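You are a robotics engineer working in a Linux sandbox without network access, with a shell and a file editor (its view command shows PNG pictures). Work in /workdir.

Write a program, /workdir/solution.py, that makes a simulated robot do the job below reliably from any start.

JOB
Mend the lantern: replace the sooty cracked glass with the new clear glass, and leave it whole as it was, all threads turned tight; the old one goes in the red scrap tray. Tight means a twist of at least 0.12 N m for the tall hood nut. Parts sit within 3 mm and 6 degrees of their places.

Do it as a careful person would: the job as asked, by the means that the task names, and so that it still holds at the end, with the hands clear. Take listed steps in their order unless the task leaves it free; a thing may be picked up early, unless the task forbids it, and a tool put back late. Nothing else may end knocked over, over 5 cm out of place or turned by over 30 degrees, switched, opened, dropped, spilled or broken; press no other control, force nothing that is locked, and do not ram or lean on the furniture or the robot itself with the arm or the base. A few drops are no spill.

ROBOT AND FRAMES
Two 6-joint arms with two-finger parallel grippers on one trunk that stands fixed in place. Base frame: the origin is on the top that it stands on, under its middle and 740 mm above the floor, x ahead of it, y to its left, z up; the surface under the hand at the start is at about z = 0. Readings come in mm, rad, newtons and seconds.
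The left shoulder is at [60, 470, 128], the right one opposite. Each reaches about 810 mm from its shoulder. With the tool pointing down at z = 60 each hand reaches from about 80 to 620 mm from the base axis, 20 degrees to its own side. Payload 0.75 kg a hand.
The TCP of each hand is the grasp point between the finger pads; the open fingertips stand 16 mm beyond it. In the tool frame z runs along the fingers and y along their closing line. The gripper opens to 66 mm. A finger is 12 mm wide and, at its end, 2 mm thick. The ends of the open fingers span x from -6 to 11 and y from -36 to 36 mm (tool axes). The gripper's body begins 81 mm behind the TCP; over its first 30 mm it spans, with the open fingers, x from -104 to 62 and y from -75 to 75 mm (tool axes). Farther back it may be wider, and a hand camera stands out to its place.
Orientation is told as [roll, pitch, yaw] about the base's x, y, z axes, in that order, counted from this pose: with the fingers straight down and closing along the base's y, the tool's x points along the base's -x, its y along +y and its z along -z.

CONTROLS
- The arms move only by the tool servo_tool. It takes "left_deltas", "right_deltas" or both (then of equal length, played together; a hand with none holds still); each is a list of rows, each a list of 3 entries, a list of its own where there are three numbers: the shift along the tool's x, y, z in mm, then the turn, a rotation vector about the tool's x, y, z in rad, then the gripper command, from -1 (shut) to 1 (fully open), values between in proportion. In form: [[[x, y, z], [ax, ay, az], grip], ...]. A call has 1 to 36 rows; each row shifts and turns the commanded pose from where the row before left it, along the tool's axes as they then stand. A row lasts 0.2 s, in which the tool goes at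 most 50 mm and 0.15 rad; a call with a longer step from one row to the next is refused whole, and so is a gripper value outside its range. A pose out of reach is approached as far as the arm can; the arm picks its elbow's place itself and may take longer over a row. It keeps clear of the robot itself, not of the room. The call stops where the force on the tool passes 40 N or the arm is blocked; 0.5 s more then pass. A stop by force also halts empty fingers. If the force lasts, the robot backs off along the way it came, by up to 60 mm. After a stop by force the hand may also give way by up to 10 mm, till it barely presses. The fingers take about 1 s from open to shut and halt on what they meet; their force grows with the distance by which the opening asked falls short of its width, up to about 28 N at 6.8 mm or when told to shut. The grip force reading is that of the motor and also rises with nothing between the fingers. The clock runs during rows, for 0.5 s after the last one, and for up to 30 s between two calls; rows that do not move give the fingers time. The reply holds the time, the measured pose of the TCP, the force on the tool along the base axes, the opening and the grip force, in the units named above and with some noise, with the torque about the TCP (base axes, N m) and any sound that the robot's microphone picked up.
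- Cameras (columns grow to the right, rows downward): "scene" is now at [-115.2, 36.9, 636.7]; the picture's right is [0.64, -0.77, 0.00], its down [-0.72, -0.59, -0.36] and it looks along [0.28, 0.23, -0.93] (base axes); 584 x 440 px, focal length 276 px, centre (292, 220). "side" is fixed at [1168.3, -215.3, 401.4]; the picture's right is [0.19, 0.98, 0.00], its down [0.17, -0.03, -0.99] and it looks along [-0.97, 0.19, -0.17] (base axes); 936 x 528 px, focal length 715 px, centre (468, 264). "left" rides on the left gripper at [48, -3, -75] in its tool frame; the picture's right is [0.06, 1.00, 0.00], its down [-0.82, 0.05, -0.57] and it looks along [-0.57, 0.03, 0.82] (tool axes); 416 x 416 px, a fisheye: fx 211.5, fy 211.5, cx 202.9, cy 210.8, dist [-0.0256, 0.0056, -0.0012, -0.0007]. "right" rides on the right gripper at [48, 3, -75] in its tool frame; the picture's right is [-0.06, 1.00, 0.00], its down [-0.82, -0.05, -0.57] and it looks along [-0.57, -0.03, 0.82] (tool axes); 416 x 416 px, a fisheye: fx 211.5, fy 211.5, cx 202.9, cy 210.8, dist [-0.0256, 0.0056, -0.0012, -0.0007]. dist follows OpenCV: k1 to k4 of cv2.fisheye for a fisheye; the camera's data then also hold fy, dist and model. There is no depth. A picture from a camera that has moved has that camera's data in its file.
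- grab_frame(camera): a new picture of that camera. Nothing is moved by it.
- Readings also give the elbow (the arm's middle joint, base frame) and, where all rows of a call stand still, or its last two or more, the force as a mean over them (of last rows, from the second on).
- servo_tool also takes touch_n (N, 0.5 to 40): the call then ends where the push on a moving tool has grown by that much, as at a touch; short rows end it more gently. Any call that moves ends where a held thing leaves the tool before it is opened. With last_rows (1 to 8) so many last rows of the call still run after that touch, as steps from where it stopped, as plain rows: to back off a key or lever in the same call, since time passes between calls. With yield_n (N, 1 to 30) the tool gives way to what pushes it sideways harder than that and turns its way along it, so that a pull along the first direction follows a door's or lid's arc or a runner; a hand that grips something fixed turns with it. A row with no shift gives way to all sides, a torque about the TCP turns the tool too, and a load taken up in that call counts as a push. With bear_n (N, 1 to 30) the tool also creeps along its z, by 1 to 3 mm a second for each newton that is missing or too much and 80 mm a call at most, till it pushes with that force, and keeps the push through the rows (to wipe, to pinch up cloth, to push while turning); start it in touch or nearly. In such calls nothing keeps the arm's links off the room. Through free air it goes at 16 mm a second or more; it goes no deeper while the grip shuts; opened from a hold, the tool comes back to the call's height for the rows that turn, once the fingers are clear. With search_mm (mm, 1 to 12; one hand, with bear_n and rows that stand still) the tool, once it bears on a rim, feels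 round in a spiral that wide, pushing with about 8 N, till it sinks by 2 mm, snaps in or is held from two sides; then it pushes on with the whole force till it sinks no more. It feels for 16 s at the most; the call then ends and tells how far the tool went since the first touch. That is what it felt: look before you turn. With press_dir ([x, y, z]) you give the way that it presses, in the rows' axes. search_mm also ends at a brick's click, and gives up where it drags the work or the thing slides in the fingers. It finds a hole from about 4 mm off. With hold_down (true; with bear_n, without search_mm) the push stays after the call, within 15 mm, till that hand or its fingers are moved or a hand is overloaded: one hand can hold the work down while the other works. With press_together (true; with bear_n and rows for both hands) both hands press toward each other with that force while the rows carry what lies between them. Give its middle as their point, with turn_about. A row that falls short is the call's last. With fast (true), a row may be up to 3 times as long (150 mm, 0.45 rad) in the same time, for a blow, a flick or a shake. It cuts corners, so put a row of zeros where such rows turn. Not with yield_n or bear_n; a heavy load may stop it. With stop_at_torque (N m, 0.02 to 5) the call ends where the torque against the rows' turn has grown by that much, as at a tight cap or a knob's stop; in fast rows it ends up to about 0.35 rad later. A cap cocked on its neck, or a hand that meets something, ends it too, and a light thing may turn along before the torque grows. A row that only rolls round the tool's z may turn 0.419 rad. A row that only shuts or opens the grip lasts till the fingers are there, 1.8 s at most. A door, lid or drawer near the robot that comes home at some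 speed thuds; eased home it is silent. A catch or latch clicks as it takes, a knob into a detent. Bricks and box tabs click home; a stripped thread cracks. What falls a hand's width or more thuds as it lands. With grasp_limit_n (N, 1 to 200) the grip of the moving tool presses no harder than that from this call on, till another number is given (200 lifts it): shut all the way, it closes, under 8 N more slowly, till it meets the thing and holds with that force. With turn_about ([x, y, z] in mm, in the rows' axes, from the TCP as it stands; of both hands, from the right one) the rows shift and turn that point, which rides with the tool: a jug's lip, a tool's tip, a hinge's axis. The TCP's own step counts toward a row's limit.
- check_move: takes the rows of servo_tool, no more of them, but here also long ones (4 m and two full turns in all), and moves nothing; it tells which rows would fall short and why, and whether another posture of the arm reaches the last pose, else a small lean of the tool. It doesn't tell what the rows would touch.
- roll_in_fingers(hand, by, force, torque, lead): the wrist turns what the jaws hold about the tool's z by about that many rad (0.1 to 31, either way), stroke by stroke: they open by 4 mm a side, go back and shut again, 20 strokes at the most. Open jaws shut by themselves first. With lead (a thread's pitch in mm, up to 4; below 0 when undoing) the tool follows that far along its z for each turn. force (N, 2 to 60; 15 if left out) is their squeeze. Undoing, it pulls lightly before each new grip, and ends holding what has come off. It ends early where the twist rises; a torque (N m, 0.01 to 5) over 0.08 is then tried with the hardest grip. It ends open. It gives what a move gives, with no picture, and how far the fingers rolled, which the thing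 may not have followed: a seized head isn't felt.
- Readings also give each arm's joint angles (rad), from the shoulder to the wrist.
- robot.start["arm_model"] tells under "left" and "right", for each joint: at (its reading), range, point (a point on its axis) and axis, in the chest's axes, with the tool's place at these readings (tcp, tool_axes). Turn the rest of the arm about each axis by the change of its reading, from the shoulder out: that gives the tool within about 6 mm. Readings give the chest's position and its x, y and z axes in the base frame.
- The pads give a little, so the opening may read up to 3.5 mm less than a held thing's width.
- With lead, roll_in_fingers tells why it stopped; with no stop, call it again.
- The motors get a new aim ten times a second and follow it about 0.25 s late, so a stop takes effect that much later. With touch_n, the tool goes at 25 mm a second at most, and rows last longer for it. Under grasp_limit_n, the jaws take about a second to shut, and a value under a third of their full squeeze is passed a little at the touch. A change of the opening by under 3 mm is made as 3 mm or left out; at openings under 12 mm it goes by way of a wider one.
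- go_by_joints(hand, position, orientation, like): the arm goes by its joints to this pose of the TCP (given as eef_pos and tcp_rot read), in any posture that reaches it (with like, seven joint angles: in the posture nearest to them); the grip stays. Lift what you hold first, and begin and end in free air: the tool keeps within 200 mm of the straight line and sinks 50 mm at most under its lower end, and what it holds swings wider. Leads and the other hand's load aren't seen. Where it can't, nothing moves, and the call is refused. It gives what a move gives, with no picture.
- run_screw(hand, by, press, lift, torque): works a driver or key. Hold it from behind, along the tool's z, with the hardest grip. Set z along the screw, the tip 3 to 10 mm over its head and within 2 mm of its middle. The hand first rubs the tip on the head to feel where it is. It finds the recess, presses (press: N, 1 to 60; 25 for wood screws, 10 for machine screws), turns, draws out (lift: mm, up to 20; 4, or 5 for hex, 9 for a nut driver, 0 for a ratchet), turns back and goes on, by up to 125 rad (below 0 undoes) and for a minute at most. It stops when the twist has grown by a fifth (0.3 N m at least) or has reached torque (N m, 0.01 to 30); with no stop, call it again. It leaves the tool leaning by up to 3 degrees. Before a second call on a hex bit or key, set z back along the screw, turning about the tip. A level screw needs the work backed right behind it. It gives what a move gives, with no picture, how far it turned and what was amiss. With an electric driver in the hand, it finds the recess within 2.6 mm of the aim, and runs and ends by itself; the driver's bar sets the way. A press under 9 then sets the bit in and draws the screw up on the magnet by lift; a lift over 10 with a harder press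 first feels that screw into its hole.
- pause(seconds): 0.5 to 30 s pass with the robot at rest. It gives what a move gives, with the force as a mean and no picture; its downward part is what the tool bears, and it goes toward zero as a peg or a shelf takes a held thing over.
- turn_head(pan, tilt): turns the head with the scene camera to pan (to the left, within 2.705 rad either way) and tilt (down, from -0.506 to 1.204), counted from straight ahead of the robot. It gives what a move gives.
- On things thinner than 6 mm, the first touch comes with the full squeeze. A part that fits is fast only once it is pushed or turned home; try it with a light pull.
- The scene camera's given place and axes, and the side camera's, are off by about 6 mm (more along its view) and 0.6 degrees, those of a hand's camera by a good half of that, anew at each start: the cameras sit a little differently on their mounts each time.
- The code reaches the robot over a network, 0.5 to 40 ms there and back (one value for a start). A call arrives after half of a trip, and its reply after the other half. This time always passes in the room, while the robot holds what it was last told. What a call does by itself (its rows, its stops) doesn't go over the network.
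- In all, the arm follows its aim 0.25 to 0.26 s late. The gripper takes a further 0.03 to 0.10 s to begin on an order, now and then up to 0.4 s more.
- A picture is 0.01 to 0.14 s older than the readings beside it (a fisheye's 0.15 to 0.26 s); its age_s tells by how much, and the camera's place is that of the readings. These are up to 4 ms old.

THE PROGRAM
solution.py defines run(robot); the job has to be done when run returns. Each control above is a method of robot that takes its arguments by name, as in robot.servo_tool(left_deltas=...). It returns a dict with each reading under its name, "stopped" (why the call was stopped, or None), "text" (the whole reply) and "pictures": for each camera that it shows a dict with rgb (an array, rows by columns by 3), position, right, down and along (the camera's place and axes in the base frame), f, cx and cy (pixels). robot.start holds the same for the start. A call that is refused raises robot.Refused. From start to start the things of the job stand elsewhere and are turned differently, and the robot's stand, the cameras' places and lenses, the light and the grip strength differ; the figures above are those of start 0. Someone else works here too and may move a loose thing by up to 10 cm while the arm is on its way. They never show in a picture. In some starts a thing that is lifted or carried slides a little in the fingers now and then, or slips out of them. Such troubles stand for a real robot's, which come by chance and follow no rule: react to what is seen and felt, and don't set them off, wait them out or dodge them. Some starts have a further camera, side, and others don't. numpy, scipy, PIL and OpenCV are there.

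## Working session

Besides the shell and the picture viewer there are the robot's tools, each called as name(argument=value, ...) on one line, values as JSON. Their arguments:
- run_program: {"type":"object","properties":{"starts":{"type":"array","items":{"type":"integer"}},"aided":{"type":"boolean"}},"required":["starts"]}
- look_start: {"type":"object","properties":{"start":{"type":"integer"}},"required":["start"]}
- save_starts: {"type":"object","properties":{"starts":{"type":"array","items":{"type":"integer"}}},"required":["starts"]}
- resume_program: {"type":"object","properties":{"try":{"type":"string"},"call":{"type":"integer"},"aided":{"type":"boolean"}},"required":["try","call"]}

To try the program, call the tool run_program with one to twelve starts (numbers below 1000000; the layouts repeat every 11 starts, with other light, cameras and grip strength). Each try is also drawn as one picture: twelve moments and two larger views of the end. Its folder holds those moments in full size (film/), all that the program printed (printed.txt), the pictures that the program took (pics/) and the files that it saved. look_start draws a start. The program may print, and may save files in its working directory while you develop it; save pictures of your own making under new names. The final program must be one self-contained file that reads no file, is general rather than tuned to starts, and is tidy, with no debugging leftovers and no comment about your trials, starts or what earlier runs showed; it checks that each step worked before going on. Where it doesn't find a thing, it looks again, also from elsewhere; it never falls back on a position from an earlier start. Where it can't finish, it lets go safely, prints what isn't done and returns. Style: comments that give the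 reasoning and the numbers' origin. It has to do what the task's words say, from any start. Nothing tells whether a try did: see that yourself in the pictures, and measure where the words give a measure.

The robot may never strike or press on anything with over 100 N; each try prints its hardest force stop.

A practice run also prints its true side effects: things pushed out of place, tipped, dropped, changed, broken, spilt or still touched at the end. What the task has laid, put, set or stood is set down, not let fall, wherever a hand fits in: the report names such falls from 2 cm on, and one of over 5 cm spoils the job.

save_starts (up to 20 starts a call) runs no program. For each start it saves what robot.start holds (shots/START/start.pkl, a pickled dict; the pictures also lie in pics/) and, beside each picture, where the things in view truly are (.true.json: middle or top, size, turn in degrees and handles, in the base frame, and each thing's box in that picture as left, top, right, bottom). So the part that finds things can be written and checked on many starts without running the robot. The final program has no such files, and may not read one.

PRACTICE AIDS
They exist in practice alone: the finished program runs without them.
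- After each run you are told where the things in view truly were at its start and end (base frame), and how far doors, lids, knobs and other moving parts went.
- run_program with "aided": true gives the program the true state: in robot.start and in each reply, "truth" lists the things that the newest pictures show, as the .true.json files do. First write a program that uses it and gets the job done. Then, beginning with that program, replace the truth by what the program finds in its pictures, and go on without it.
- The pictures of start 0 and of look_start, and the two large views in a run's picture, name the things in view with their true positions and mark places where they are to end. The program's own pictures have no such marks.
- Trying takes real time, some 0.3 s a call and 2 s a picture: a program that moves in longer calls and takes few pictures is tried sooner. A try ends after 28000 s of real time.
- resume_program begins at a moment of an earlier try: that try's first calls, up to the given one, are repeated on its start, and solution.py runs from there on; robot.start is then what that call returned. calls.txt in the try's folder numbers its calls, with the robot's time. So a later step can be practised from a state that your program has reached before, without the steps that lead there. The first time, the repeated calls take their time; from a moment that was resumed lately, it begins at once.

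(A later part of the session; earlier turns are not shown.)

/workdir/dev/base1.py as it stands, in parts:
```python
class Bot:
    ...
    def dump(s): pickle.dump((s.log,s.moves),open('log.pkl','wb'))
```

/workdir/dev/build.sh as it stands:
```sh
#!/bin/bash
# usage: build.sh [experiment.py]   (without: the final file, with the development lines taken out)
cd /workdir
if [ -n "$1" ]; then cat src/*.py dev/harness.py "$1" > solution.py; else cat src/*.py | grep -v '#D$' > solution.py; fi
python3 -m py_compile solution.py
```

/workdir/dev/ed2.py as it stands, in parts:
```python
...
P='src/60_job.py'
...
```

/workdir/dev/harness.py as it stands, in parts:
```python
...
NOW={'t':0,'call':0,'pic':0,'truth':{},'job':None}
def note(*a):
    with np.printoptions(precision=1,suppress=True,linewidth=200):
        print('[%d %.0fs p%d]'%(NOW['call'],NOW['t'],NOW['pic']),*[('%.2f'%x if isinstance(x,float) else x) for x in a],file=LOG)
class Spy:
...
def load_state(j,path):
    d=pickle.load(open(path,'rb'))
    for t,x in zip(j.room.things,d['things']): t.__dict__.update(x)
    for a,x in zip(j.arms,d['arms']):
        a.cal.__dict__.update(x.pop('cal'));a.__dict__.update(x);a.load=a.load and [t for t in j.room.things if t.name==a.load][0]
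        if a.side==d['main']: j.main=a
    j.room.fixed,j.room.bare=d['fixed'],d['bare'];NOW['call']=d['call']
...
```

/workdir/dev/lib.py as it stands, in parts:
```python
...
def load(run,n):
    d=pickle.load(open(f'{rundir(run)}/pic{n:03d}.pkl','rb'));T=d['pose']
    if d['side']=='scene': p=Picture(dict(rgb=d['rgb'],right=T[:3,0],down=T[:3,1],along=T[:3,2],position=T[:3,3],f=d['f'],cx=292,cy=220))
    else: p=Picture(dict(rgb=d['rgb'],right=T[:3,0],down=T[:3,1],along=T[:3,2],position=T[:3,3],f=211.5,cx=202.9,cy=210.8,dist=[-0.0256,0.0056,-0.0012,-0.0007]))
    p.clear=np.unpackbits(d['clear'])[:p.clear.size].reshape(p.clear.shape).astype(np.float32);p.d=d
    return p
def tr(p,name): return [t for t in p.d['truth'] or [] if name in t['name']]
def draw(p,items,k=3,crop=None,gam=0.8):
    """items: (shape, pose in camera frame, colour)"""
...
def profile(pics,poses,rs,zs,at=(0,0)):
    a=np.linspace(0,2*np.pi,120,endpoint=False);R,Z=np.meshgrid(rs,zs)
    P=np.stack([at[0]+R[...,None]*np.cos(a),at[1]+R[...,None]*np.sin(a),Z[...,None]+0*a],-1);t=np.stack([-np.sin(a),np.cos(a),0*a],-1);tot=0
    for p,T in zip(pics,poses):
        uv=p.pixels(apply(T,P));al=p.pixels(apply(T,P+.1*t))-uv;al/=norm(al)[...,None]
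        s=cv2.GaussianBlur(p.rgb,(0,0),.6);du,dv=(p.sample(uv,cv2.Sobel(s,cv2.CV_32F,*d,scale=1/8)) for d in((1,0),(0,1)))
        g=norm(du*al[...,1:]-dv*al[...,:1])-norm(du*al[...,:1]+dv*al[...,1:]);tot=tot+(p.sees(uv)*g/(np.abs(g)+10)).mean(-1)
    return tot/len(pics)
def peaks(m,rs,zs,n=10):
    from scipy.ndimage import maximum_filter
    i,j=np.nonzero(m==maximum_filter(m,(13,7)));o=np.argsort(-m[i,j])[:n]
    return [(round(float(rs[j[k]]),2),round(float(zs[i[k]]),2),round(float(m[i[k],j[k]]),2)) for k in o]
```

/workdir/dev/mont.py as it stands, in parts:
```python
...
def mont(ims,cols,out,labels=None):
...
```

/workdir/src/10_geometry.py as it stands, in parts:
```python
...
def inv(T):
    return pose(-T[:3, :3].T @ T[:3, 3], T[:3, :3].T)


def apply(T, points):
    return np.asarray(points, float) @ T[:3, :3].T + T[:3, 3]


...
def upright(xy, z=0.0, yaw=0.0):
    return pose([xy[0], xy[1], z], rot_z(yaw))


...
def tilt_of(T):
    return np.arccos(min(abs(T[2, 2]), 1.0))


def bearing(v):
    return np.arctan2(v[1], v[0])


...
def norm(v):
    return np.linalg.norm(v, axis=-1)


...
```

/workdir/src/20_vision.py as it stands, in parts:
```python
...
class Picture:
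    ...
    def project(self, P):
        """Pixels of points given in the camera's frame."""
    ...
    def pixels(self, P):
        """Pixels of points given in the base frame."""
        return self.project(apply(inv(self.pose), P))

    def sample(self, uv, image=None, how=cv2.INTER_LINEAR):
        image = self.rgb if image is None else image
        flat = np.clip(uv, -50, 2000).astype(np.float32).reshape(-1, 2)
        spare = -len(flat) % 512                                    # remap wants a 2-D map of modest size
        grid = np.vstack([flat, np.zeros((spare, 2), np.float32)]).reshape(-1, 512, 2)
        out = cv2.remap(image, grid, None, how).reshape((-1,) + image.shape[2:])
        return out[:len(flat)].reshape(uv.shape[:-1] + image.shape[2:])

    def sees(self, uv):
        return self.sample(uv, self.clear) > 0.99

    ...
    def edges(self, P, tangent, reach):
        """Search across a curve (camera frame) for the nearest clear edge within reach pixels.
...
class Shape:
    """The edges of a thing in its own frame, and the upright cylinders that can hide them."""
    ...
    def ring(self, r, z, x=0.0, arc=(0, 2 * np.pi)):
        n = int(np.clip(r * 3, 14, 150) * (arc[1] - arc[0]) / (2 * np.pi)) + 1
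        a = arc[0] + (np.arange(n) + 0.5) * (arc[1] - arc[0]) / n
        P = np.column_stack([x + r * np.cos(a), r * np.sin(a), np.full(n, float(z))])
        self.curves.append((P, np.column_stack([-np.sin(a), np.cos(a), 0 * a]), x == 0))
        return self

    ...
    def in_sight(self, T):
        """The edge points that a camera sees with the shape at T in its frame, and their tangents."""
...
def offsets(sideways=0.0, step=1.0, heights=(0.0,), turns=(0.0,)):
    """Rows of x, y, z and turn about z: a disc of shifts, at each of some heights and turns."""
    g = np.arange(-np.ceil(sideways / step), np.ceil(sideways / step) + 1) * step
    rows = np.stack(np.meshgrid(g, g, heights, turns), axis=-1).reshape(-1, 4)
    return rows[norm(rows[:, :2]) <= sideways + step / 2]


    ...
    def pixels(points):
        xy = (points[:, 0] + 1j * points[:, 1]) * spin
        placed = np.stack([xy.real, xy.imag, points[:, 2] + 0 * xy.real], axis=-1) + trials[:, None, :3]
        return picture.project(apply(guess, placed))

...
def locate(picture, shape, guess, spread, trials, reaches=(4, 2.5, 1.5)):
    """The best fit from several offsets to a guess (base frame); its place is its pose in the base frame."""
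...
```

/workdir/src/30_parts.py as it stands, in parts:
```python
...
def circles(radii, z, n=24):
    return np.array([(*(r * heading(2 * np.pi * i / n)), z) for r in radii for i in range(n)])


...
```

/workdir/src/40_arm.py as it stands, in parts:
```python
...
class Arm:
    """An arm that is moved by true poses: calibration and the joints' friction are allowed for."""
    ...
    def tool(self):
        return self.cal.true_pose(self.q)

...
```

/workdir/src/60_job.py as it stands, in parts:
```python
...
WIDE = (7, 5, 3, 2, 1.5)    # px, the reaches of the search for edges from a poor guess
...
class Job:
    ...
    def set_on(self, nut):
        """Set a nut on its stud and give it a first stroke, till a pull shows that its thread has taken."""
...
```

View /workdir/dev/m.png

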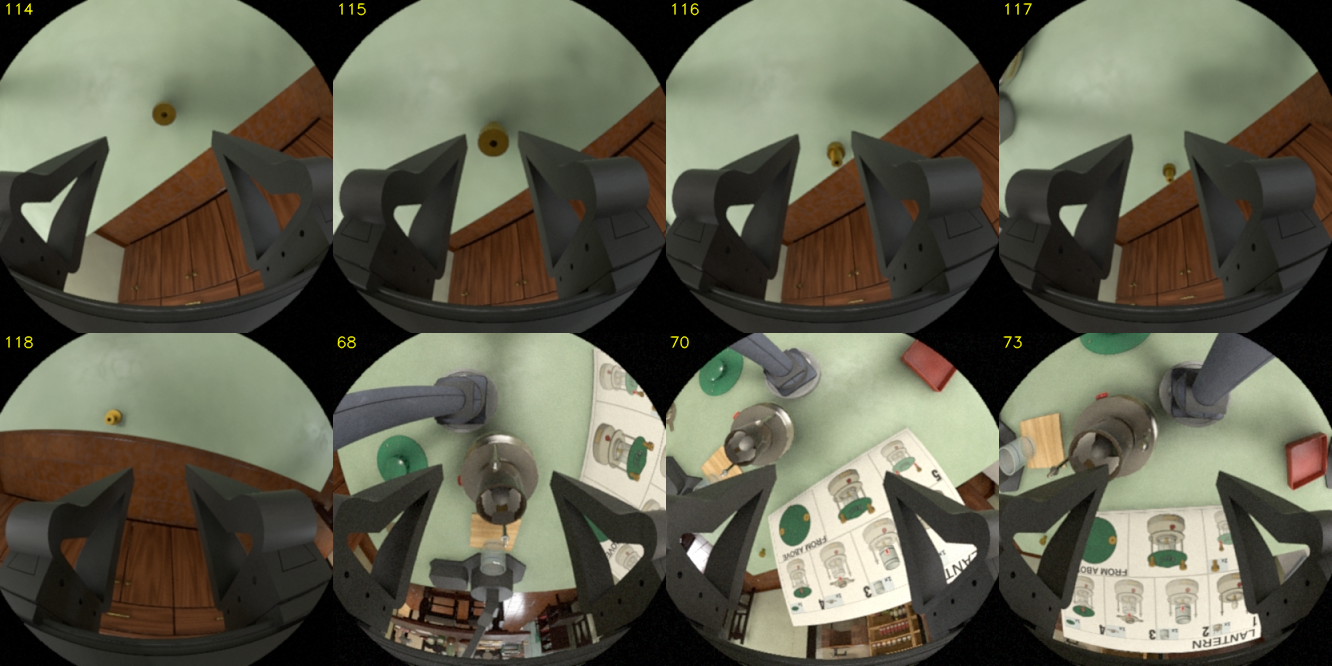

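```bash
cd /workdir/runs; sed -n '153,177p' 017_start33/log.txt | cut -c1-170; sed -n '748,760p' 017_start39/calls.txt; echo == 40; sed -n '160,171p;173p;176p;178,180p;183p;189p' 017_start40/log.txt | cut -c1-190
```

```text
[363 481s p53] near new glass 0.31 167 [-0.4  1.7 -0.9  1.9  1.1  0. ] [-230.4  271.7   77.1]
[363 481s p53] far new glass 0.71 167 1.00 [-239.5  235.    73. ] 5.78 T(-242,236,78 y133 t0)
[363 481s p53] grip new glass 0.80 0.00 0.00
[367 493s p54] near new glass 0.55 167 [-0.7 -0.5  1.3 -2.   1.2 -0. ] [-239.2  235.6   74.3]
[367 493s p54] far new glass 0.62 167 1.00 [-239.1  235.5   75.6] 5.81 T(-242,236,78 y133 t0)
[367 493s p54] bring new glass left lantern
[370 500s p55] near new glass 0.70 167 [-1.1 -0.1  1.  -1.1  1.5 -0. ] [-238.7  235.7   74. ]
[370 500s p55] grip new glass 0.81 0.00 0.00
[374 503s p56] near new glass 0.59 167 [ 0.1 -0.3  0.3 -0.5  1.3 -0. ] [-239.   235.9   74.3]
[374 503s p56] far new glass 0.65 167 1.00 [-238.9  235.6   75.4] 6.00 T(-242,236,78 y133 t0)
[374 503s p56] bring new glass left lantern
[377 510s p57] near new glass 0.65 167 [ 0.1 -0.  -0.3  0.4 -0.1  0. ] [-238.8  235.6   73.7]
[377 510s p57] grip new glass 0.80 0.00 0.00
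[381 513s p58] near new glass 0.58 167 [-0.2 -0.2  0.1 -0.   4.2  0. ] [-238.8  235.9   73.9]
[381 513s p58] far new glass 0.65 162 0.97 [-237.9  235.8   76.7] 9.01 T(-242,236,78 y133 t0)
[381 513s p58] bring new glass left lantern
[384 520s p59] near new glass 0.66 167 [ 0.1 -0.2  0.7 -1.1  0.8 -0. ] [-239.   235.6   74.4]
[384 520s p59] grip new glass 0.81 0.00 0.00
[388 523s p60] near new glass 0.56 167 [-0.3  0.2  1.4  3.1  0.5 -0. ] [-238.6  235.5   75.8]
[388 523s p60] far new glass 0.63 167 1.00 [-238.6  235.8   74.1] 10.55 T(-242,236,78 y133 t0)
[388 523s p60] bring new glass left lantern
[391 531s p61] near new glass 0.74 167 [-0.   0.1  0.2  2.1 -0.2  0. ] [-238.9  235.5   74.6]
[391 531s p61] grip new glass 0.78 0.00 0.00
[395 534s p62] near new glass 0.56 167 [-0.6 -0.1  1.2  1.7  1.1  0. ] [-238.5  235.9   75.9]
[395 534s p62] far new glass 0.66 167 1.00 [-237.9  235.9   76.8] 8.68 T(-242,236,78 y133 t0)
748 999.5 s servo_tool
749 1000.5 s pause
750 1000.5 s grab_frame
751 1001.3 s servo_tool
752 1002.0 s servo_tool
753 1003.5 s servo_tool
754 1004.4 s servo_tool
755 1005.1 s servo_tool
756 1005.9 s servo_tool
757 1006.6 s servo_tool
758 1008.9 s servo_tool
759 1010.4 s servo_tool
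760 1012.1 s servo_tool
== 40
[406 513s p55] bring new glass left lantern
[410 525s p56] near new glass 0.29 167 [ 1.3 -0.5 -4.1 -2.6 -2.5  0. ] [-243.7  269.5   73.9]
[410 525s p56] far new glass 0.71 167 1.00 [-215.3  331.4   70.9] 21.06 T(-217,329,84 y81 t14)
[410 525s p56] grip new glass 0.68 -0.26 0.00
[414 536s p57] near new glass 0.46 157 [ 1.1 -1.2 -0.5 -2.9  3.1 -0.1] [-216.9  331.8   70.8]
[414 536s p57] far new glass 0.52 164 0.98 [-215.   331.2   70.9] 5.04 T(-217,329,84 y81 t14)
[414 536s p57] bring new glass left lantern
[417 544s p58] near new glass 0.72 167 [ 1.2  0.2  4.6  3.5  9.9 -0. ] [-215.   331.7   75.6]
[417 544s p58] grip new glass 0.69 -0.26 0.00
[421 548s p59] near new glass 0.85 156 [-0.2  0.1  0.3 -2.  -1.4  0. ] [-214.7  331.8   75.9]
[432 557s p59] STOP servo_tool {} stopped in row 1 (left hand): the force on the tool passed its limit at 41 N (the readings are from after the stop); the commanded pose is now the mea
[432 557s p59] TEXT servo_tool ['stops so far: 1, the hardest at 41 N']
[433 558s p59] shut p [-217.6  326.2   72. ] tilt [ -8.5 -11.4] roll -0.08 F [-0.8 -0.6  3.5] tw -0.020 w 66.00 9.00
[435 561s p59] bring new glass left lantern
[438 564s p60] near new glass 0.22 167 [1.3 5.4 0.1 3.8 1.8 0. ] [-213.3  326.5   76.8]
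[438 564s p60] far new glass 0.84 163 0.98 [-209.   307.5   76.1] 17.38 T(-213,303,88 y87 t18)
[438 564s p60] grip new glass 0.72 -0.26 0.00
[442 573s p61] near new glass 0.87 164 [-0.3 -0.6  0.4  0.9  0.2  0. ] [-209.   308.2   76.3]
[447 579s p61] shut p [-210.1  307.1   67.9] tilt [-10.5 -13.6] roll -0.04 F [-5.  -2.7 -1.3] tw -0.094 w 56.80 8.00
```

```bash
cd /workdir/dev; cat > mv.py <<'E'
# list jumps of true places between consecutive sightings of things not in hand
import sys,glob,pickle,numpy as np
for run in sorted(glob.glob('/workdir/runs/'+sys.argv[1]+'*')):
    last={};out=[]
    for f in sorted(glob.glob(run+'/pic*.pkl')):
        d=pickle.load(open(f,'rb'))
        for t in d['truth'] or []:
            if 'centre' not in t or 'nut' in t['name']: continue
            c=np.array(t['centre'][:2]);n=t['name']
            held=d['load'] and d['load'].split()[0].replace('old','sooty') in n
            if n in last and not held and not last[n][1] and np.linalg.norm(c-last[n][0])>12: out.append('%s p%d->%d %s->%s'%(n,last[n][2],d['n'],last[n][0].round(),c.round()))
            last[n]=(c,held,d['n'])
    print(run[-11:],out)
E
python3 mv.py 017; python3 mv.py 016; python3 mv.py 015
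```

```text
017_start33 ['lantern tank p94->95 [ -2. 196.]->[ -7. 211.]', 'new clear glass p94->95 [ -1. 195.]->[ -7. 209.]', 'green hood p94->95 [ -1. 194.]->[ -7. 210.]', 'chimney collar p75->104 [ -2. 194.]->[ -7. 209.]']
017_start34 []
017_start35 []
017_start36 []
017_start37 []
017_start38 []
017_start39 []
017_start40 ['new clear glass p59->60 [-217.  329.]->[-213.  303.]', 'spare glass board p59->60 [-252.  270.]->[-256.  257.]']
017_start41 []
017_start42 []
017_start43 []
/016_start3 ['lantern tank p26->27 [ 88. 137.]->[102. 133.]', 'new clear glass p26->27 [ 86. 137.]->[101. 134.]', 'green hood p26->27 [ 87. 136.]->[101. 133.]']
/015_start3 []
```

```bash
cd /workdir/runs; L=017_start34/log.txt; n=$(grep -n 'STEP 10' $L | cut -d: -f1); sed -n "$n,+26p" $L | cut -c1-250; grep 'held rise' $L | sed -n '5,22p' | cut -c1-110
```

```text
[659 820s p88] STEP 10 put on the first nut real 1551 cpu 45
[662 827s p89] near first nut 0.92 75 [-0.   0.1 -0.2 -0.   0.1  0. ] [441.3 280.1  30.7]
[662 827s p89] grip first nut 0.13 0.00 0.00
[666 831s p90] near first nut 0.86 79 [-0.1  0.1 -0.1  0.2  0.1 -0. ] [441.2 280.3  30.6]
[671 837s p90] shut p [441.7 281.9  32.4] tilt [0.1 0.6] roll 0.02 F [ 0.4 -0.7  3.3] tw 0.017 w 21.40 8.10
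[674 840s p91]   held first nut 0.91 53 [-0.3  1.7  0.2  0.2 -0.1 -0. ] 21.40
[677 848s p92]   held first nut 0.92 53 [-0.1 -0.   0.2  0.3  0.1 -0. ] 21.40
[677 848s p92] near lantern 0.81 161 [ 0.  -0.   0.3 -0.5  0.   0.2] [169.5  -0.8 149.7]
[682 852s p92]   trace -2.2 -0.3 -20.5 -2 | -0.1 -1.7 -20.0 -6 | -0.3 -0.5 -17.5 -2 | -1.0 2.0 -15.0 -6
[682 852s p92] lowered 15.0 p [212.9 -32.7 188.9] tilt [-0.1 -0.7] roll 2.72 F [-3.6 12.6 -6.1] tw 0.010 w 21.40 8.00
[684 854s p93]   held first nut 0.94 53 [-0.1 -0.   0.2 -0.4 -0.2  0. ] 21.40
[684 854s p93] held rise 15.78 0.90 134 149.51 0.47 T(218,-28,188 y174 t1) T(319,544,30 y128 t0)
[686 855s p94]   held first nut 0.92 53 [-0.  -0.  -0.  -0.1 -0.1  0. ] 21.40
[686 855s p94] held rise 15.93 0.93 134 149.51 0.43 T(218,-28,188 y174 t1) T(319,544,30 y128 t0)
[689 858s p95]   held first nut 0.91 53 [ 0.1  0.  -0.2 -0.1 -0.2 -0. ] 21.40
[689 858s p95] held rise 21.88 0.93 139 149.51 0.40 T(217,-26,194 y174 t0) T(319,544,30 y128 t0)
[693 862s p96]   held first nut 0.92 53 [-0.1 -0.   0.2  0.2  0.3  0. ] 21.40
[693 862s p96] near lantern 0.82 148 [-0.1 -0.1 -0.1  0.1 -0.1 -0.7] [169.4  -0.9 149.6]
[698 866s p96]   trace -0.2 -2.7 -22.7 -6 | -0.2 -0.2 -20.0 -7 | -0.7 0.5 -19.4 -5 | -0.4 0.8 -20.3 -7
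[698 866s p96] lowered 20.3 p [211.7 -32.1 194. ] tilt [-0.5 -0.5] roll 2.71 F [-4.2 15.2 -6.9] tw -0.002 w 21.40 8.20
[700 867s p97]   held first nut 0.94 53 [ 0.1  0.  -0.1 -0.2 -0.2  0. ] 21.40
[700 867s p97] held rise 18.99 0.87 139 149.85 0.97 T(217,-28,192 y173 t0) T(319,544,30 y128 t0)
[702 868s p98]   held first nut 0.92 53 [ 0.1  0.  -0.2 -0.1  0.   0. ] 21.40
[702 868s p98] held rise 19.59 0.88 136 149.62 0.25 T(217,-28,192 y173 t0) T(319,544,30 y128 t0)
[705 871s p99]   held first nut 0.92 53 [-0.  -0.   0.1  0.2  0.1 -0. ] 21.40
[705 871s p99] held rise 26.17 0.91 144 149.76 0.44 T(216,-27,199 y173 t0) T(319,544,30 y128 t0)
[709 875s p100]   held first nut 0.91 53 [-0.1 -0.   0.1  0.1  0.   0. ] 21.40
[684 854s p93] held rise 15.78 0.90 134 149.51 0.47 T(218,-28,188 y174 t1) T(319,544,30 y128 t0)
[686 855s p94] held rise 15.93 0.93 134 149.51 0.43 T(218,-28,188 y174 t1) T(319,544,30 y128 t0)
[689 858s p95] held rise 21.88 0.93 139 149.51 0.40 T(217,-26,194 y174 t0) T(319,544,30 y128 t0)
[700 867s p97] held rise 18.99 0.87 139 149.85 0.97 T(217,-28,192 y173 t0) T(319,544,30 y128 t0)
[702 868s p98] held rise 19.59 0.88 136 149.62 0.25 T(217,-28,192 y173 t0) T(319,544,30 y128 t0)
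[705 871s p99] held rise 26.17 0.91 144 149.76 0.44 T(216,-27,199 y173 t0) T(319,544,30 y128 t0)
[716 880s p101] held rise 10.10 0.89 131 149.81 0.59 T(217,-27,183 y174 t1) T(319,544,30 y128 t0)
[718 882s p102] held rise 10.16 0.86 134 149.78 0.55 T(217,-27,183 y174 t1) T(319,544,30 y128 t0)
[722 885s p103] held rise 16.45 0.88 138 149.43 0.49 T(217,-27,189 y174 t1) T(319,544,30 y128 t0)
[733 895s p105] held rise 17.37 0.84 135 149.84 0.42 T(219,-30,190 y173 t1) T(319,544,30 y128 t0)
[735 896s p106] held rise 17.06 0.75 136 149.93 0.68 T(219,-30,190 y173 t1) T(319,544,30 y128 t0)
[738 899s p107] held rise 24.07 0.95 134 149.67 0.66 T(219,-29,196 y173 t1) T(319,544,30 y128 t0)
[786 960s p114] held rise 18.58 0.90 134 149.89 0.52 T(218,-29,191 y167 t1) T(319,544,30 y128 t0)
[788 962s p115] held rise 17.93 0.83 135 149.94 0.56 T(218,-29,191 y167 t1) T(319,544,30 y128 t0)
[792 965s p116] held rise 28.74 0.89 141 149.66 0.38 T(217,-27,201 y167 t1) T(319,544,30 y128 t0)
[802 974s p118] held rise 18.20 0.84 141 149.76 0.46 T(218,-28,191 y168 t1) T(319,544,30 y128 t0)
[804 975s p119] held rise 18.44 0.86 138 149.72 0.47 T(218,-28,191 y168 t1) T(319,544,30 y128 t0)
[807 978s p120] held rise 25.77 0.86 140 149.68 0.44 T(218,-28,199 y168 t1) T(319,544,30 y128 t0)
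```

```bash
cd /workdir/runs; for s in 38 43; do L=017_start$s/log.txt; n=$(grep -n 'Traceback' $L | head -1 | cut -d: -f1); sed -n "$((n-9)),$((n-1))p" $L | cut -c1-170; grep -E '^  File' $L | awk '{printf "%s ", $NF}'; echo; done
```

```text
[428 598s p69]   cal 4.34 [ 0.2 -0.5 -0.6  3.7 -0.5  3. ] [-1.   0.7 -1.2] [ 58.2 209.7   8. ]
[431 602s p70] sight board 0.91 160 [-0.4 -2.2  0.1  1.2  0.3 -0.5]
[431 602s p70]   cal 5.18 [ 0.2 -0.5 -0.7  3.6 -0.7  2.8] [-1.   0.7 -1.2] [ 58.5 208.5   8.1]
[434 606s p71] near new glass 0.28 167 [-6.8 -0.3  2.9  5.5  3.1 -0. ] [ 43.2 219.7  80.9]
[434 606s p71] far new glass 0.70 167 1.00 [ 85.1 191.9  79.4] 7.02 T(89,200,78 y124 t0)
[434 606s p71] grip new glass 1.27 0.26 0.00
[438 618s p72] near new glass 0.71 167 [-2.   1.3 -0.5  5.1  2.6  0. ] [ 86.2 194.1  78.9]
[443 624s p72] shut p [ 85.6 195.2  69.9] tilt [-1.2  6.4] roll 0.19 F [ 0.4 -2.   3.6] tw -0.000 w 56.20 8.10
[446 627s p73]   held new glass 0.90 115 [ 0.1 -0.3  1.6  1.5 -7.5  0. ] 56.20
drive do bring leave offer <genexpr> sight_past travel route 
[435 629s p76] near new glass 0.25 167 [-4.1  2.5 -2.1  4.8 -1.7  0.1] [-204.1  177.5   75.9]
[435 629s p76] far new glass 0.74 167 1.00 [-102.   198.3   68. ] 13.01 T(-98,200,80 y152 t9)
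[435 629s p76] grip new glass 0.84 0.26 0.00
[439 640s p77] near new glass 0.66 166 [-3.3 -0.5  4.9  0.8  8.5 -0. ] [-99.7 201.6  72.5]
[445 647s p77] shut p [-100.2  201.9   64.1] tilt [-7.9  5. ] roll 0.08 F [-2.  -4.2  0.1] tw 0.027 w 55.60 10.20
[448 651s p78]   held new glass 0.79 116 [-0.3  0.4  2.   2.7 -7.   0.1] 55.60
[451 661s p79]   held new glass 0.80 118 [ 0.6  0.3 -2.9 -1.1  2.1  0. ] 55.60
[451 661s p79] near lantern 0.59 95 [ 5.4 -6.6  2.4 -0.4 -0.7 -3.2] [141.5 -40.5 151.1]
[451 661s p79] far lantern 0.82 93 0.43 [143.3 -41.  152.7] 0.47 T(155,-34,149 y144 t0)
drive do bring leave offer <genexpr> sight_past travel route 
```

```bash
cd /workdir/dev; cat > g1.py <<'E'
from lib import *
def truepose(p,name='new clear'):
    t=tr(p,name)[0];return t
L=[('017_33',53),('017_33',54),('017_40',56),('017_40',57),('017_40',59),('017_38',71),('017_38',72),('017_43',76),('017_43',77),('017_39',68),('017_39',73),('017_39',74)]
ims=[]
for r,n in L:
    p=load(r,n);t=tr(p,'new clear' if r!='017_39' else 'sooty')[0]
    if n==53: print(t)
    c=np.array(t['centre']);c=np.r_[c[:2],np.mean(t['foot_top_z'])]
    u=p.pixels(c[None])[0];u=np.clip(u,80,336).astype(int)
    ims.append(cv2.resize((255*(p.rgb[u[1]-80:u[1]+80,u[0]-80:u[0]+80]/255)**0.8).astype(np.uint8),None,fx=2.3,fy=2.3,interpolation=cv2.INTER_CUBIC))
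mont(ims,4,'m.png',['%s %d'%x for x in L])
E
python3 g1.py
```

```text
{'name': 'new clear glass', 'centre': [-242.0, 236.0, 43.0], 'size': [58.0, 58.0, 70.0], 'yaw': 133.0, 'tilt': 0, 'foot_top_z': [8.0, 78.0]}
```

View /workdir/dev/m.png

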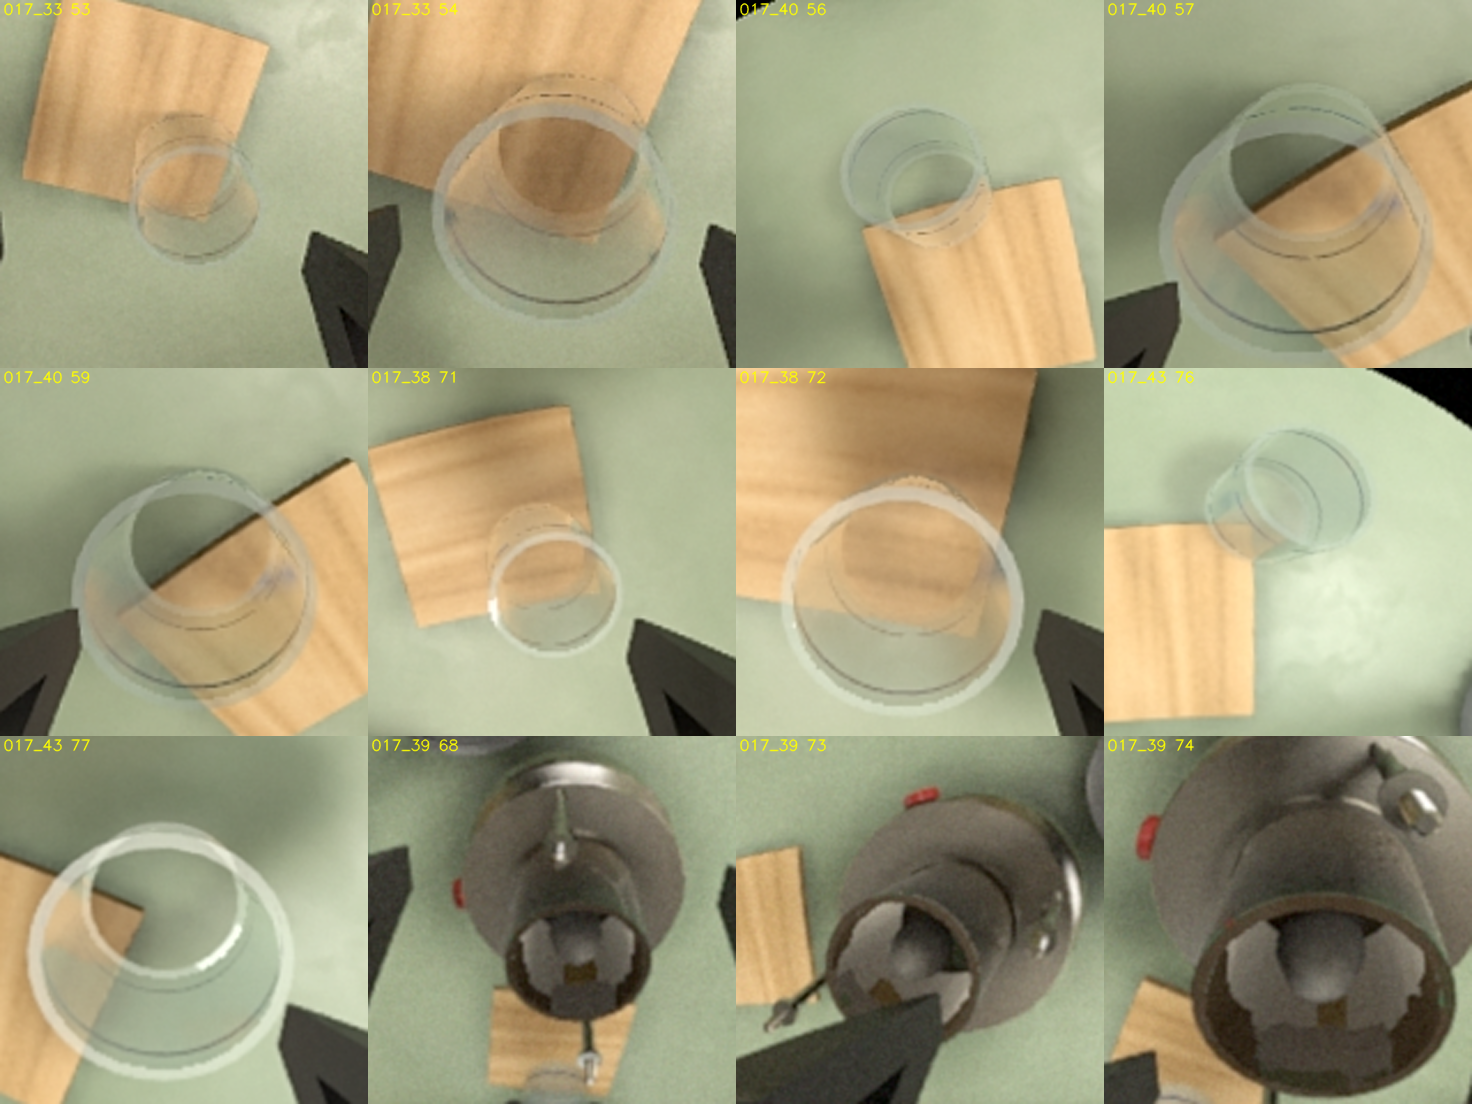

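```bash
cd /workdir/dev; cat > g2.py <<'E'
from lib import *
S=[]
for run in sorted(glob.glob('/workdir/runs/01[3-7]_*')):
    for f in sorted(glob.glob(run+'/pic*.pkl')):
        d=pickle.load(open(f,'rb'))
        t=[t for t in d['truth'] or [] if 'new clear' in t['name'] and 'centre' in t]
        if not t or 'new glass' not in d['things'] or d['load']: continue
        t=t[0];pose_,m,_,_=d['things']['new glass']
        if m or pose_ is None: continue
        c=np.array(t['centre']);P=apply(inv(d['pose']),c)
        if norm(P)<260 and np.arctan2(norm(P[:2]),P[2])<0.75: S.append((run[-11:].strip('/').replace('start',''),d['n'],t['tilt'],round(norm(P)),t['foot_top_z'][1]))
print(len(S));print(S);pickle.dump(S,open('glass.pkl','wb'))
E
python3 g2.py
```

```text
105
[('014_3', 71, 0, 223, 78.0), ('014_3', 72, 0, 144, 78.0), ('014_4', 74, 0, 214, 78.0), ('014_4', 75, 0, 231, 78.0), ('014_4', 76, 0, 171, 78.0), ('014_4', 77, 0, 174, 78.0), ('014_4', 78, 0, 191, 78.0), ('014_4', 79, 0, 232, 78.0), ('014_4', 80, 0, 209, 78.0), ('014_4', 81, 0, 190, 78.0), ('014_4', 82, 0, 221, 78.0), ('014_4', 83, 0, 228, 78.0), ('014_4', 84, 0, 170, 78.0), ('014_4', 85, 0, 169, 78.0), ('014_4', 86, 0, 186, 78.0), ('014_4', 87, 0, 218, 78.0), ('014_4', 88, 0, 207, 78.0), ('014_4', 89, 0, 196, 78.0), ('014_4', 90, 0, 234, 78.0), ('014_4', 91, 0, 237, 78.0), ('014_4', 92, 0, 170, 78.0), ('014_4', 93, 0, 164, 78.0), ('014_4', 94, 0, 176, 78.0), ('014_4', 95, 0, 222, 78.0), ('014_4', 96, 0, 197, 78.0), ('014_4', 97, 0, 195, 78.0), ('017_33', 53, 0, 239, 78.0), ('017_33', 54, 0, 146, 78.0), ('017_33', 55, 0, 184, 78.0), ('017_33', 56, 0, 145, 78.0), ('017_33', 57, 0, 186, 78.0), ('017_33', 58, 0, 145, 78.0), ('017_33', 59, 0, 185, 78.0), ('017_33', 60, 0, 146, 78.0), ('017_33', 61, 0, 187, 78.0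), ('017_33', 62, 0, 146, 78.0), ('017_34', 59, 0, 230, 78.0), ('017_34', 60, 0, 142, 78.0), ('017_37', 54, 0, 213, 78.0), ('017_37', 55, 0, 221, 78.0), ('017_37', 56, 0, 153, 78.0), ('017_37', 57, 0, 157, 78.0), ('017_37', 58, 0, 169, 78.0), ('017_37', 59, 0, 213, 78.0), ('017_37', 60, 0, 190, 78.0), ('017_37', 61, 0, 184, 78.0), ('017_37', 62, 0, 218, 78.0), ('017_37', 63, 0, 220, 78.0), ('017_37', 64, 0, 154, 78.0), ('017_37', 65, 0, 154, 78.0), ('017_37', 66, 0, 166, 78.0), ('017_37', 67, 0, 216, 78.0), ('017_37', 68, 0, 191, 78.0), ('017_37', 69, 0, 185, 78.0), ('017_37', 70, 0, 215, 78.0), ('017_37', 71, 0, 221, 78.0), ('017_37', 72, 0, 151, 78.0), ('017_37', 73, 0, 157, 78.0), ('017_37', 74, 0, 170, 78.0), ('017_37', 75, 0, 211, 78.0), ('017_37', 76, 0, 189, 78.0), ('017_37', 77, 0, 187, 78.0), ('017_38', 53, 0, 239, 78.0), ('017_38', 54, 0, 230, 78.0), ('017_38', 55, 0, 168, 78.0), ('017_38', 56, 0, 178, 78.0), ('017_38', 57, 0, 163, 78.0), ('017_38', 58, 0, 242, 78.0), ('017_38', 59, 0, 209, 78.0), ('017_38', 60, 0, 191, 78.0), ('017_38', 61, 0, 237, 78.0), ('017_38', 62, 0, 230, 78.0), ('017_38', 63, 0, 170, 78.0), ('017_38', 64, 0, 177, 78.0), ('017_38', 65, 0, 162, 78.0), ('017_38', 66, 0, 243, 78.0), ('017_38', 67, 0, 210, 78.0), ('017_38', 68, 0, 190, 78.0), ('017_38', 69, 0, 238, 78.0), ('017_38', 70, 0, 229, 78.0), ('017_38', 71, 0, 241, 78.0), ('017_38', 72, 0, 149, 78.0), ('017_38', 75, 0, 149, 70.0), ('017_39', 87, 0, 234, 78.0), ('017_39', 88, 0, 148, 78.0), ('017_40', 56, 14, 238, 84.0), ('017_40', 57, 14, 133, 84.0), ('017_40', 58, 14, 189, 84.0), ('017_40', 59, 14, 146, 84.0), ('017_40', 60, 18, 201, 88.0), ('017_40', 61, 18, 145, 88.0), ('017_43', 52, 9, 217, 80.0), ('017_43', 53, 9, 204, 80.0), ('017_43', 55, 9, 200, 80.0), ('017_43', 57, 9, 225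, 80.0), ('017_43', 60, 9, 227, 80.0), ('017_43', 61, 9, 206, 80.0), ('017_43', 63, 9, 199, 80.0), ('017_43', 65, 9, 224, 80.0), ('017_43', 68, 9, 227, 80.0), ('017_43', 69, 9, 204, 80.0), ('017_43', 71, 9, 198, 80.0), ('017_43', 73, 9, 226, 80.0), ('017_43', 77, 9, 138, 80.0), ('017_43', 81, 0, 146, 70.0)]
```

```bash
cd /workdir/dev; cat > g3.py <<'E'
from lib import *
L=[('014_3',72),('017_33',54),('017_33',56),('017_33',55),('017_34',60),('017_38',72),('017_38',75),('017_39',88),('017_43',81),('017_37',56),('017_37',57),('017_38',55),('017_38',57),('014_4',76),('014_4',77)]
pics=[];poses=[]
sh=Shape().ring(29,0).ring(26,0).ring(29,-70).ring(26,-70)
for r,n in L:
    p=load(r,n);t=tr(p,'new clear')[0]
    f=locate(p,sh,upright(t['centre'],t['foot_top_z'][1]),np.array([3,3,3,.01,.01,.05]),offsets(14,1,np.arange(-8,9,2.)),WIDE)
    print(r,n,'%.2f'%f.support,f.place[:3,3]-[*t['centre'][:2],t['foot_top_z'][1]],'%.1f'%np.degrees(tilt_of(f.place)))
    if f.support>.5: pics.append(p);poses.append(f.place)
pickle.dump((L,poses),open('g3.pkl','wb'))
# mean colour profile in polar form: sample at (r,z) half rings (far side / near side), brightness second derivative along z
rs=np.arange(22,33,.25);zs=np.arange(-76,5,.25)
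a=np.linspace(0,2*np.pi,120,endpoint=False);R,Z=np.meshgrid(rs,zs)
P=np.stack([R[...,None]*np.cos(a),R[...,None]*np.sin(a),Z[...,None]+0*a],-1);tot=0
for p,T in zip(pics,poses):
    uv=p.pixels(apply(T,P));g=p.rgb.mean(2);lap=cv2.GaussianBlur(g,(0,0),2)-cv2.GaussianBlur(g,(0,0),.5)
    v=p.sample(uv,lap);tot=tot+(p.sees(uv)*v/(np.abs(v)+6)).mean(-1)
tot/=len(pics)
m=profile(pics,poses,rs,zs)
print('dark',peaks(tot,rs,zs,6));print('edge',peaks(m,rs,zs,10))
im=np.hstack([np.clip(128+400*tot,0,255),np.clip(128+400*m,0,255)])[::-1].astype(np.uint8)
cv2.imwrite('m.png',cv2.resize(im,None,fx=3,fy=3,interpolation=cv2.INTER_NEAREST))
E
python3 g3.py
```

```text
014_3 72 0.75 [ 4.06  6.82 -0.32] 0.4
017_33 54 0.70 [ 3.46 -0.58  0.54] 0.4
017_33 56 0.46 [  4.24  -0.01 -10.28] 1.2
017_33 55 0.49 [ 2.29 -0.44 -6.91] 2.0
017_34 60 0.82 [-1.79 -3.6   0.9 ] 0.3
017_38 72 0.65 [-2.73 -6.2   1.97] 1.9
017_38 75 0.65 [-3.91 -9.74  4.43] 1.5
017_39 88 0.65 [2.4  0.38 1.19] 0.3
017_43 81 0.62 [-9.12 -3.21  0.17] 1.2
017_37 56 0.77 [-14.31  -1.88   0.96] 2.1
017_37 57 0.81 [-11.62  -3.11   1.7 ] 1.1
017_38 55 0.70 [-5.12 -9.72  1.25] 1.8
017_38 57 0.63 [-6.56 -9.6   1.65] 1.9
014_4 76 0.78 [-6.23 -3.39 -0.11] 1.3
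014_4 77 0.71 [-6.15 -8.3   0.06] 1.5
dark [(25.25, -0.5, 0.47), (29.75, 0.25, 0.41), (29.25, -13.25, 0.27), (30.5, -61.0, 0.19), (24.25, -69.0, 0.16), (22.0, -40.0, 0.11)]
edge [(26.0, -0.25, 0.63), (29.0, 0.0, 0.59), (29.5, -11.75, 0.49), (28.5, -5.25, 0.48), (26.25, 4.75, 0.45), (27.25, -76.0, 0.41), (25.5, -68.75, 0.41), (29.5, -55.25, 0.31), (22.75, -45.25, 0.28), (22.75, -40.5, 0.27)]
```

View /workdir/dev/m.png

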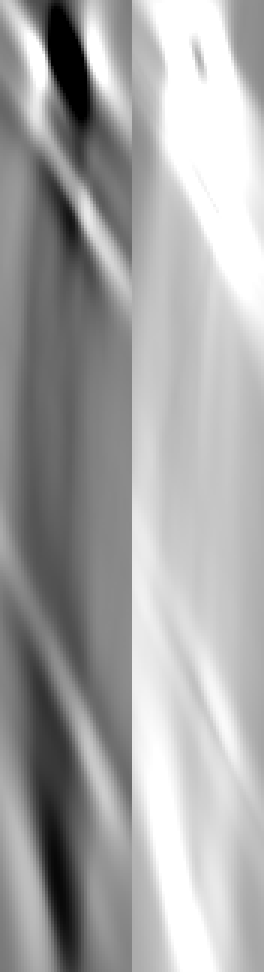

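```bash
cd /workdir/dev; cat > g4.py <<'E'
from lib import *
L,poses=pickle.load(open('g3.pkl','rb'));L=[x for x in L if x not in(('017_33',56),('017_33',55))]
for r_,z_ in ((29,0),(26,0),(29,-12),(27.5,-12),(26,-12),(29,-58),(27.5,-58),(26,-58),(29,-70),(26,-70),(26,-68),(29,-68),(26,-67)):
    out=[]
    for half in (0,1):
        ms=[];st=[];sup=[]
        for (r,n),T in zip(L,poses):
            p=load(r,n);C=inv(p.pose)@T;eye=inv(C)[:3,3];b=bearing(eye)+np.pi*half
            P,t=Shape().ring(r_,z_,arc=(b-1.3,b+1.3)).in_sight(C);k=p.sees(p.project(apply(C,P)));P,t=P[k],t[k]
            uv,nm,s=p.edges(apply(C,P),t@C[:3,:3].T,1.5)
            out_=np.sign(((p.project(apply(C,P*[1.01,1.01,1]))-p.project(apply(C,P)))*nm).sum(1))
            m=((uv-p.project(apply(C,P)))*nm).sum(1)*out_
            ms+=list(m[s>0]);st+=list(s);sup.append(np.mean((s>0)&(abs(m)<.6)))
        out.append('%s sup %.2f min %.2f step %4.1f bias %5.2f'%(('near','far')[half],np.mean(sup),np.min(sup),np.median(st),np.median(ms)))
    print((r_,z_),*out,sep=' | ')
ims=[]
for (r,n),T in list(zip(L,poses))[:6]:
    p=load(r,n);C=inv(p.pose)@T
    ims.append(draw(p,[(circles((29,26),0,16),C,(255,0,0)),(circles((29,),-12,16),C,(0,0,255)),(circles((29,),-58,16),C,(0,0,255)),(circles((29,26),-70,16),C,(255,0,255))],4,126))
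mont(ims,3,'m.png')
E
python3 g4.py
```

```text
(29, 0) | near sup 0.90 min 0.54 step 27.6 bias  0.06 | far sup 0.95 min 0.51 step 19.1 bias  0.02
(26, 0) | near sup 0.83 min 0.21 step 32.1 bias -0.24 | far sup 0.87 min 0.30 step 33.6 bias -0.20
(29, -12) | near sup 0.34 min 0.08 step 24.1 bias  0.00 | far sup 0.38 min 0.05 step 27.0 bias  0.56
(27.5, -12) | near sup 0.20 min 0.03 step 12.9 bias -0.27 | far sup 0.54 min 0.09 step 20.8 bias  0.57
(26, -12) | near sup 0.26 min 0.12 step 16.8 bias  0.05 | far sup 0.08 min 0.00 step  0.0 bias  0.16
(29, -58) | near sup 0.39 min 0.19 step 23.6 bias  0.07 | far sup 0.49 min 0.08 step  8.6 bias -0.22
(27.5, -58) | near sup 0.33 min 0.11 step 19.0 bias  0.12 | far sup 0.19 min 0.00 step  5.8 bias  0.86
(26, -58) | near sup 0.27 min 0.06 step 17.2 bias -0.34 | far sup 0.20 min 0.00 step  0.0 bias -0.36
(29, -70) | near sup 0.52 min 0.27 step 27.2 bias -0.03 | far sup 0.31 min 0.03 step  0.0 bias  0.02
(26, -70) | near sup 0.41 min 0.18 step 17.2 bias -0.10 | far sup 0.62 min 0.15 step 11.3 bias -0.20
(26, -68) | near sup 0.41 min 0.12 step 17.6 bias -0.07 | far sup 0.22 min 0.00 step 11.0 bias -0.77
(29, -68) | near sup 0.52 min 0.27 step 26.8 bias -0.01 | far sup 0.19 min 0.00 step  0.0 bias -0.58
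(26, -67) | near sup 0.37 min 0.12 step 17.5 bias -0.08 | far sup 0.07 min 0.00 step 10.3 bias -1.01
```

View /workdir/dev/m.png

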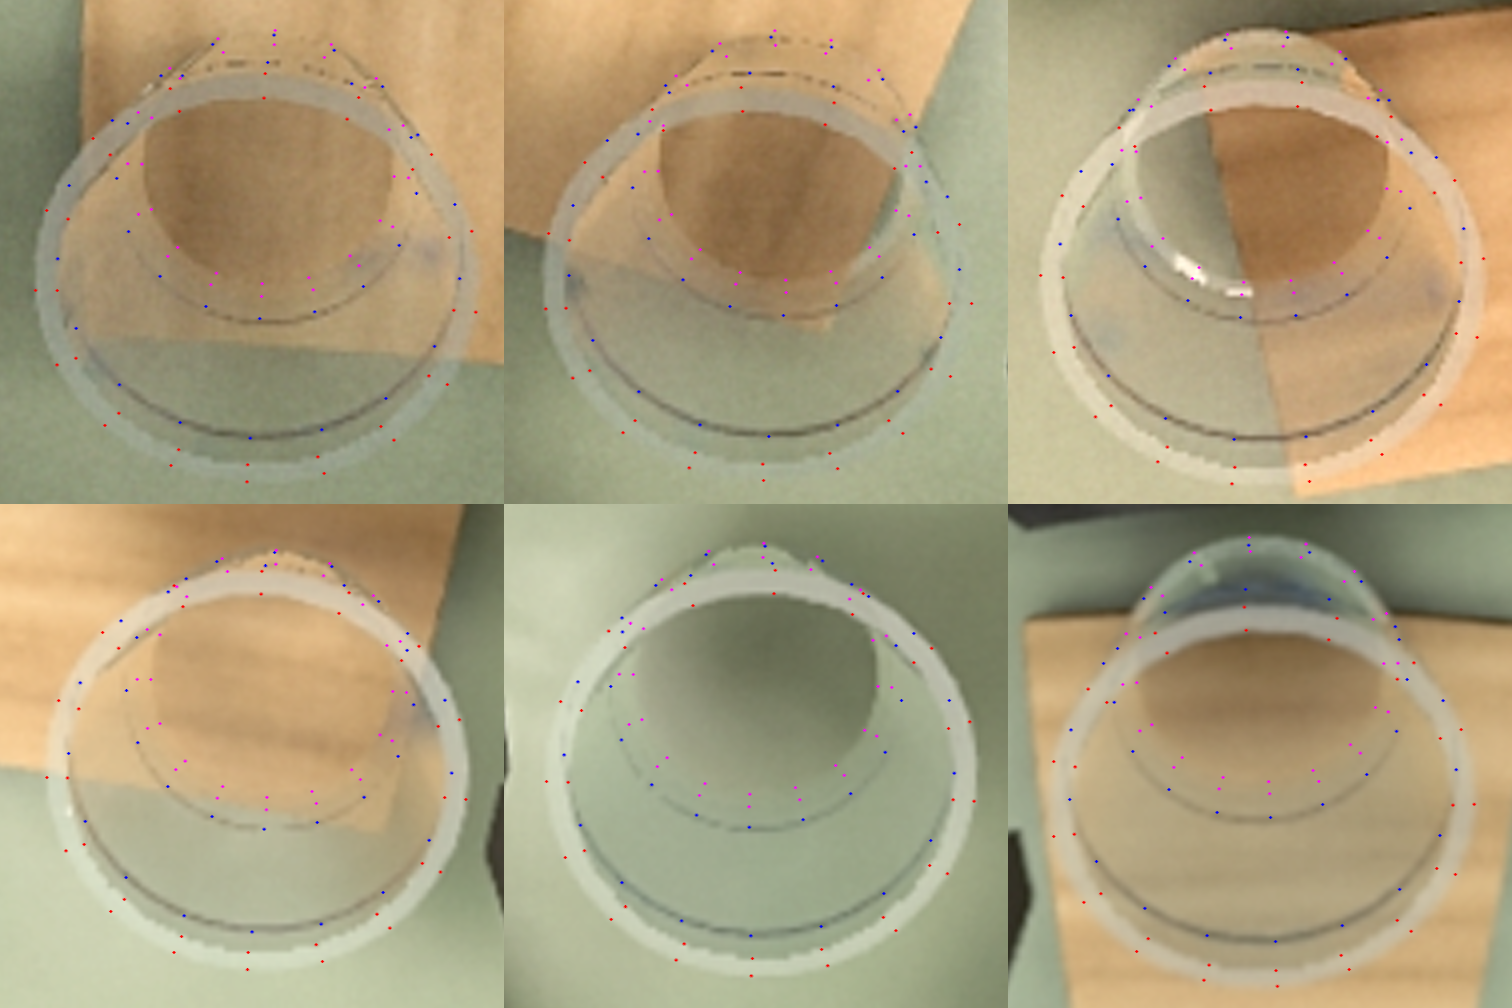

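```bash
cd /workdir; cat > dev/e8.py <<'E'
def run(robot):
    raw=robot
    _rr=Arm.run_rows
    def rr(self,rows,**o):
        out=_rr(self,rows,**o)
        L=raw.grab_frame(camera='right');NOW['call']+=1
        note('probe',self.tool[:3,3],self.force,self.width,[(t['centre'],t['tilt']) for t in L.get('truth',[]) if 'nut' in t['name']])
        if NOW['call']>775: raise SystemError
        return out
    Arm.run_rows=rr
    j=NOW['job']=Job(Spy(robot));load_state(j,'/workdir/runs/017_start39/state10.pkl')
    try: j.set_on(j.nuts[0])
    except SystemError: pass
E
dev/build.sh dev/e8.py
```

```text
(no output)
```

resume_program(try="017_start39", call=743, aided=true)

```text
start 39: the program ran to its end; ended at 1017 s after 36 calls; force stops 0; side effects: none; picture: runs/018_start39/film.png
truly, at the start (base frame, mm): lantern tank middle [55.0, -135.0, 75.0], turned -87.0 degrees; new clear glass middle [58.0, -331.0, 43.0], turned 44.0 degrees; green hood middle [56.0, -135.0, 154.0], turned -87.0 degrees; tall hood nut middle [53.0, -83.0, 157.0], turned -87.0 degrees; tall hood nut middle [59.0, -187.0, 157.0], turned -87.0 degrees; sooty cracked glass middle [56.0, -135.0, 101.0], turned -87.0 degrees; scrap top [90.0, 280.0, 4.0], turned -65.0 degrees; red scrap tray middle [90.0, 280.0, 13.0], turned -65.0 degrees; spare glass board middle [57.0, -289.0, 4.0], turned -95.0 degrees
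truly, at the end (base frame, mm): lantern tank middle [57.0, -115.0, 75.0], turned -80.0 degrees; new clear glass middle [59.0, -115.0, 101.0], turned 55.0 degrees; green hood middle [59.0, -114.0, 154.0], turned -80.0 degrees; tall hood nut middle [335.0, -412.0, 15.0], turned -33.0 degrees; tall hood nut middle [-324.0, -160.0, 15.0], turned -53.0 degrees; sooty cracked glass middle [90.0, 277.0, 39.0], turned -81.0 degrees; scrap top [90.0, 280.0, 4.0], turned -65.0 degrees; spare glass board middle [57.0, -289.0, 4.0], turned -95.0 degrees; red scrap tray middle [90.0, 280.0, 13.0], turned -65.0 degrees
```

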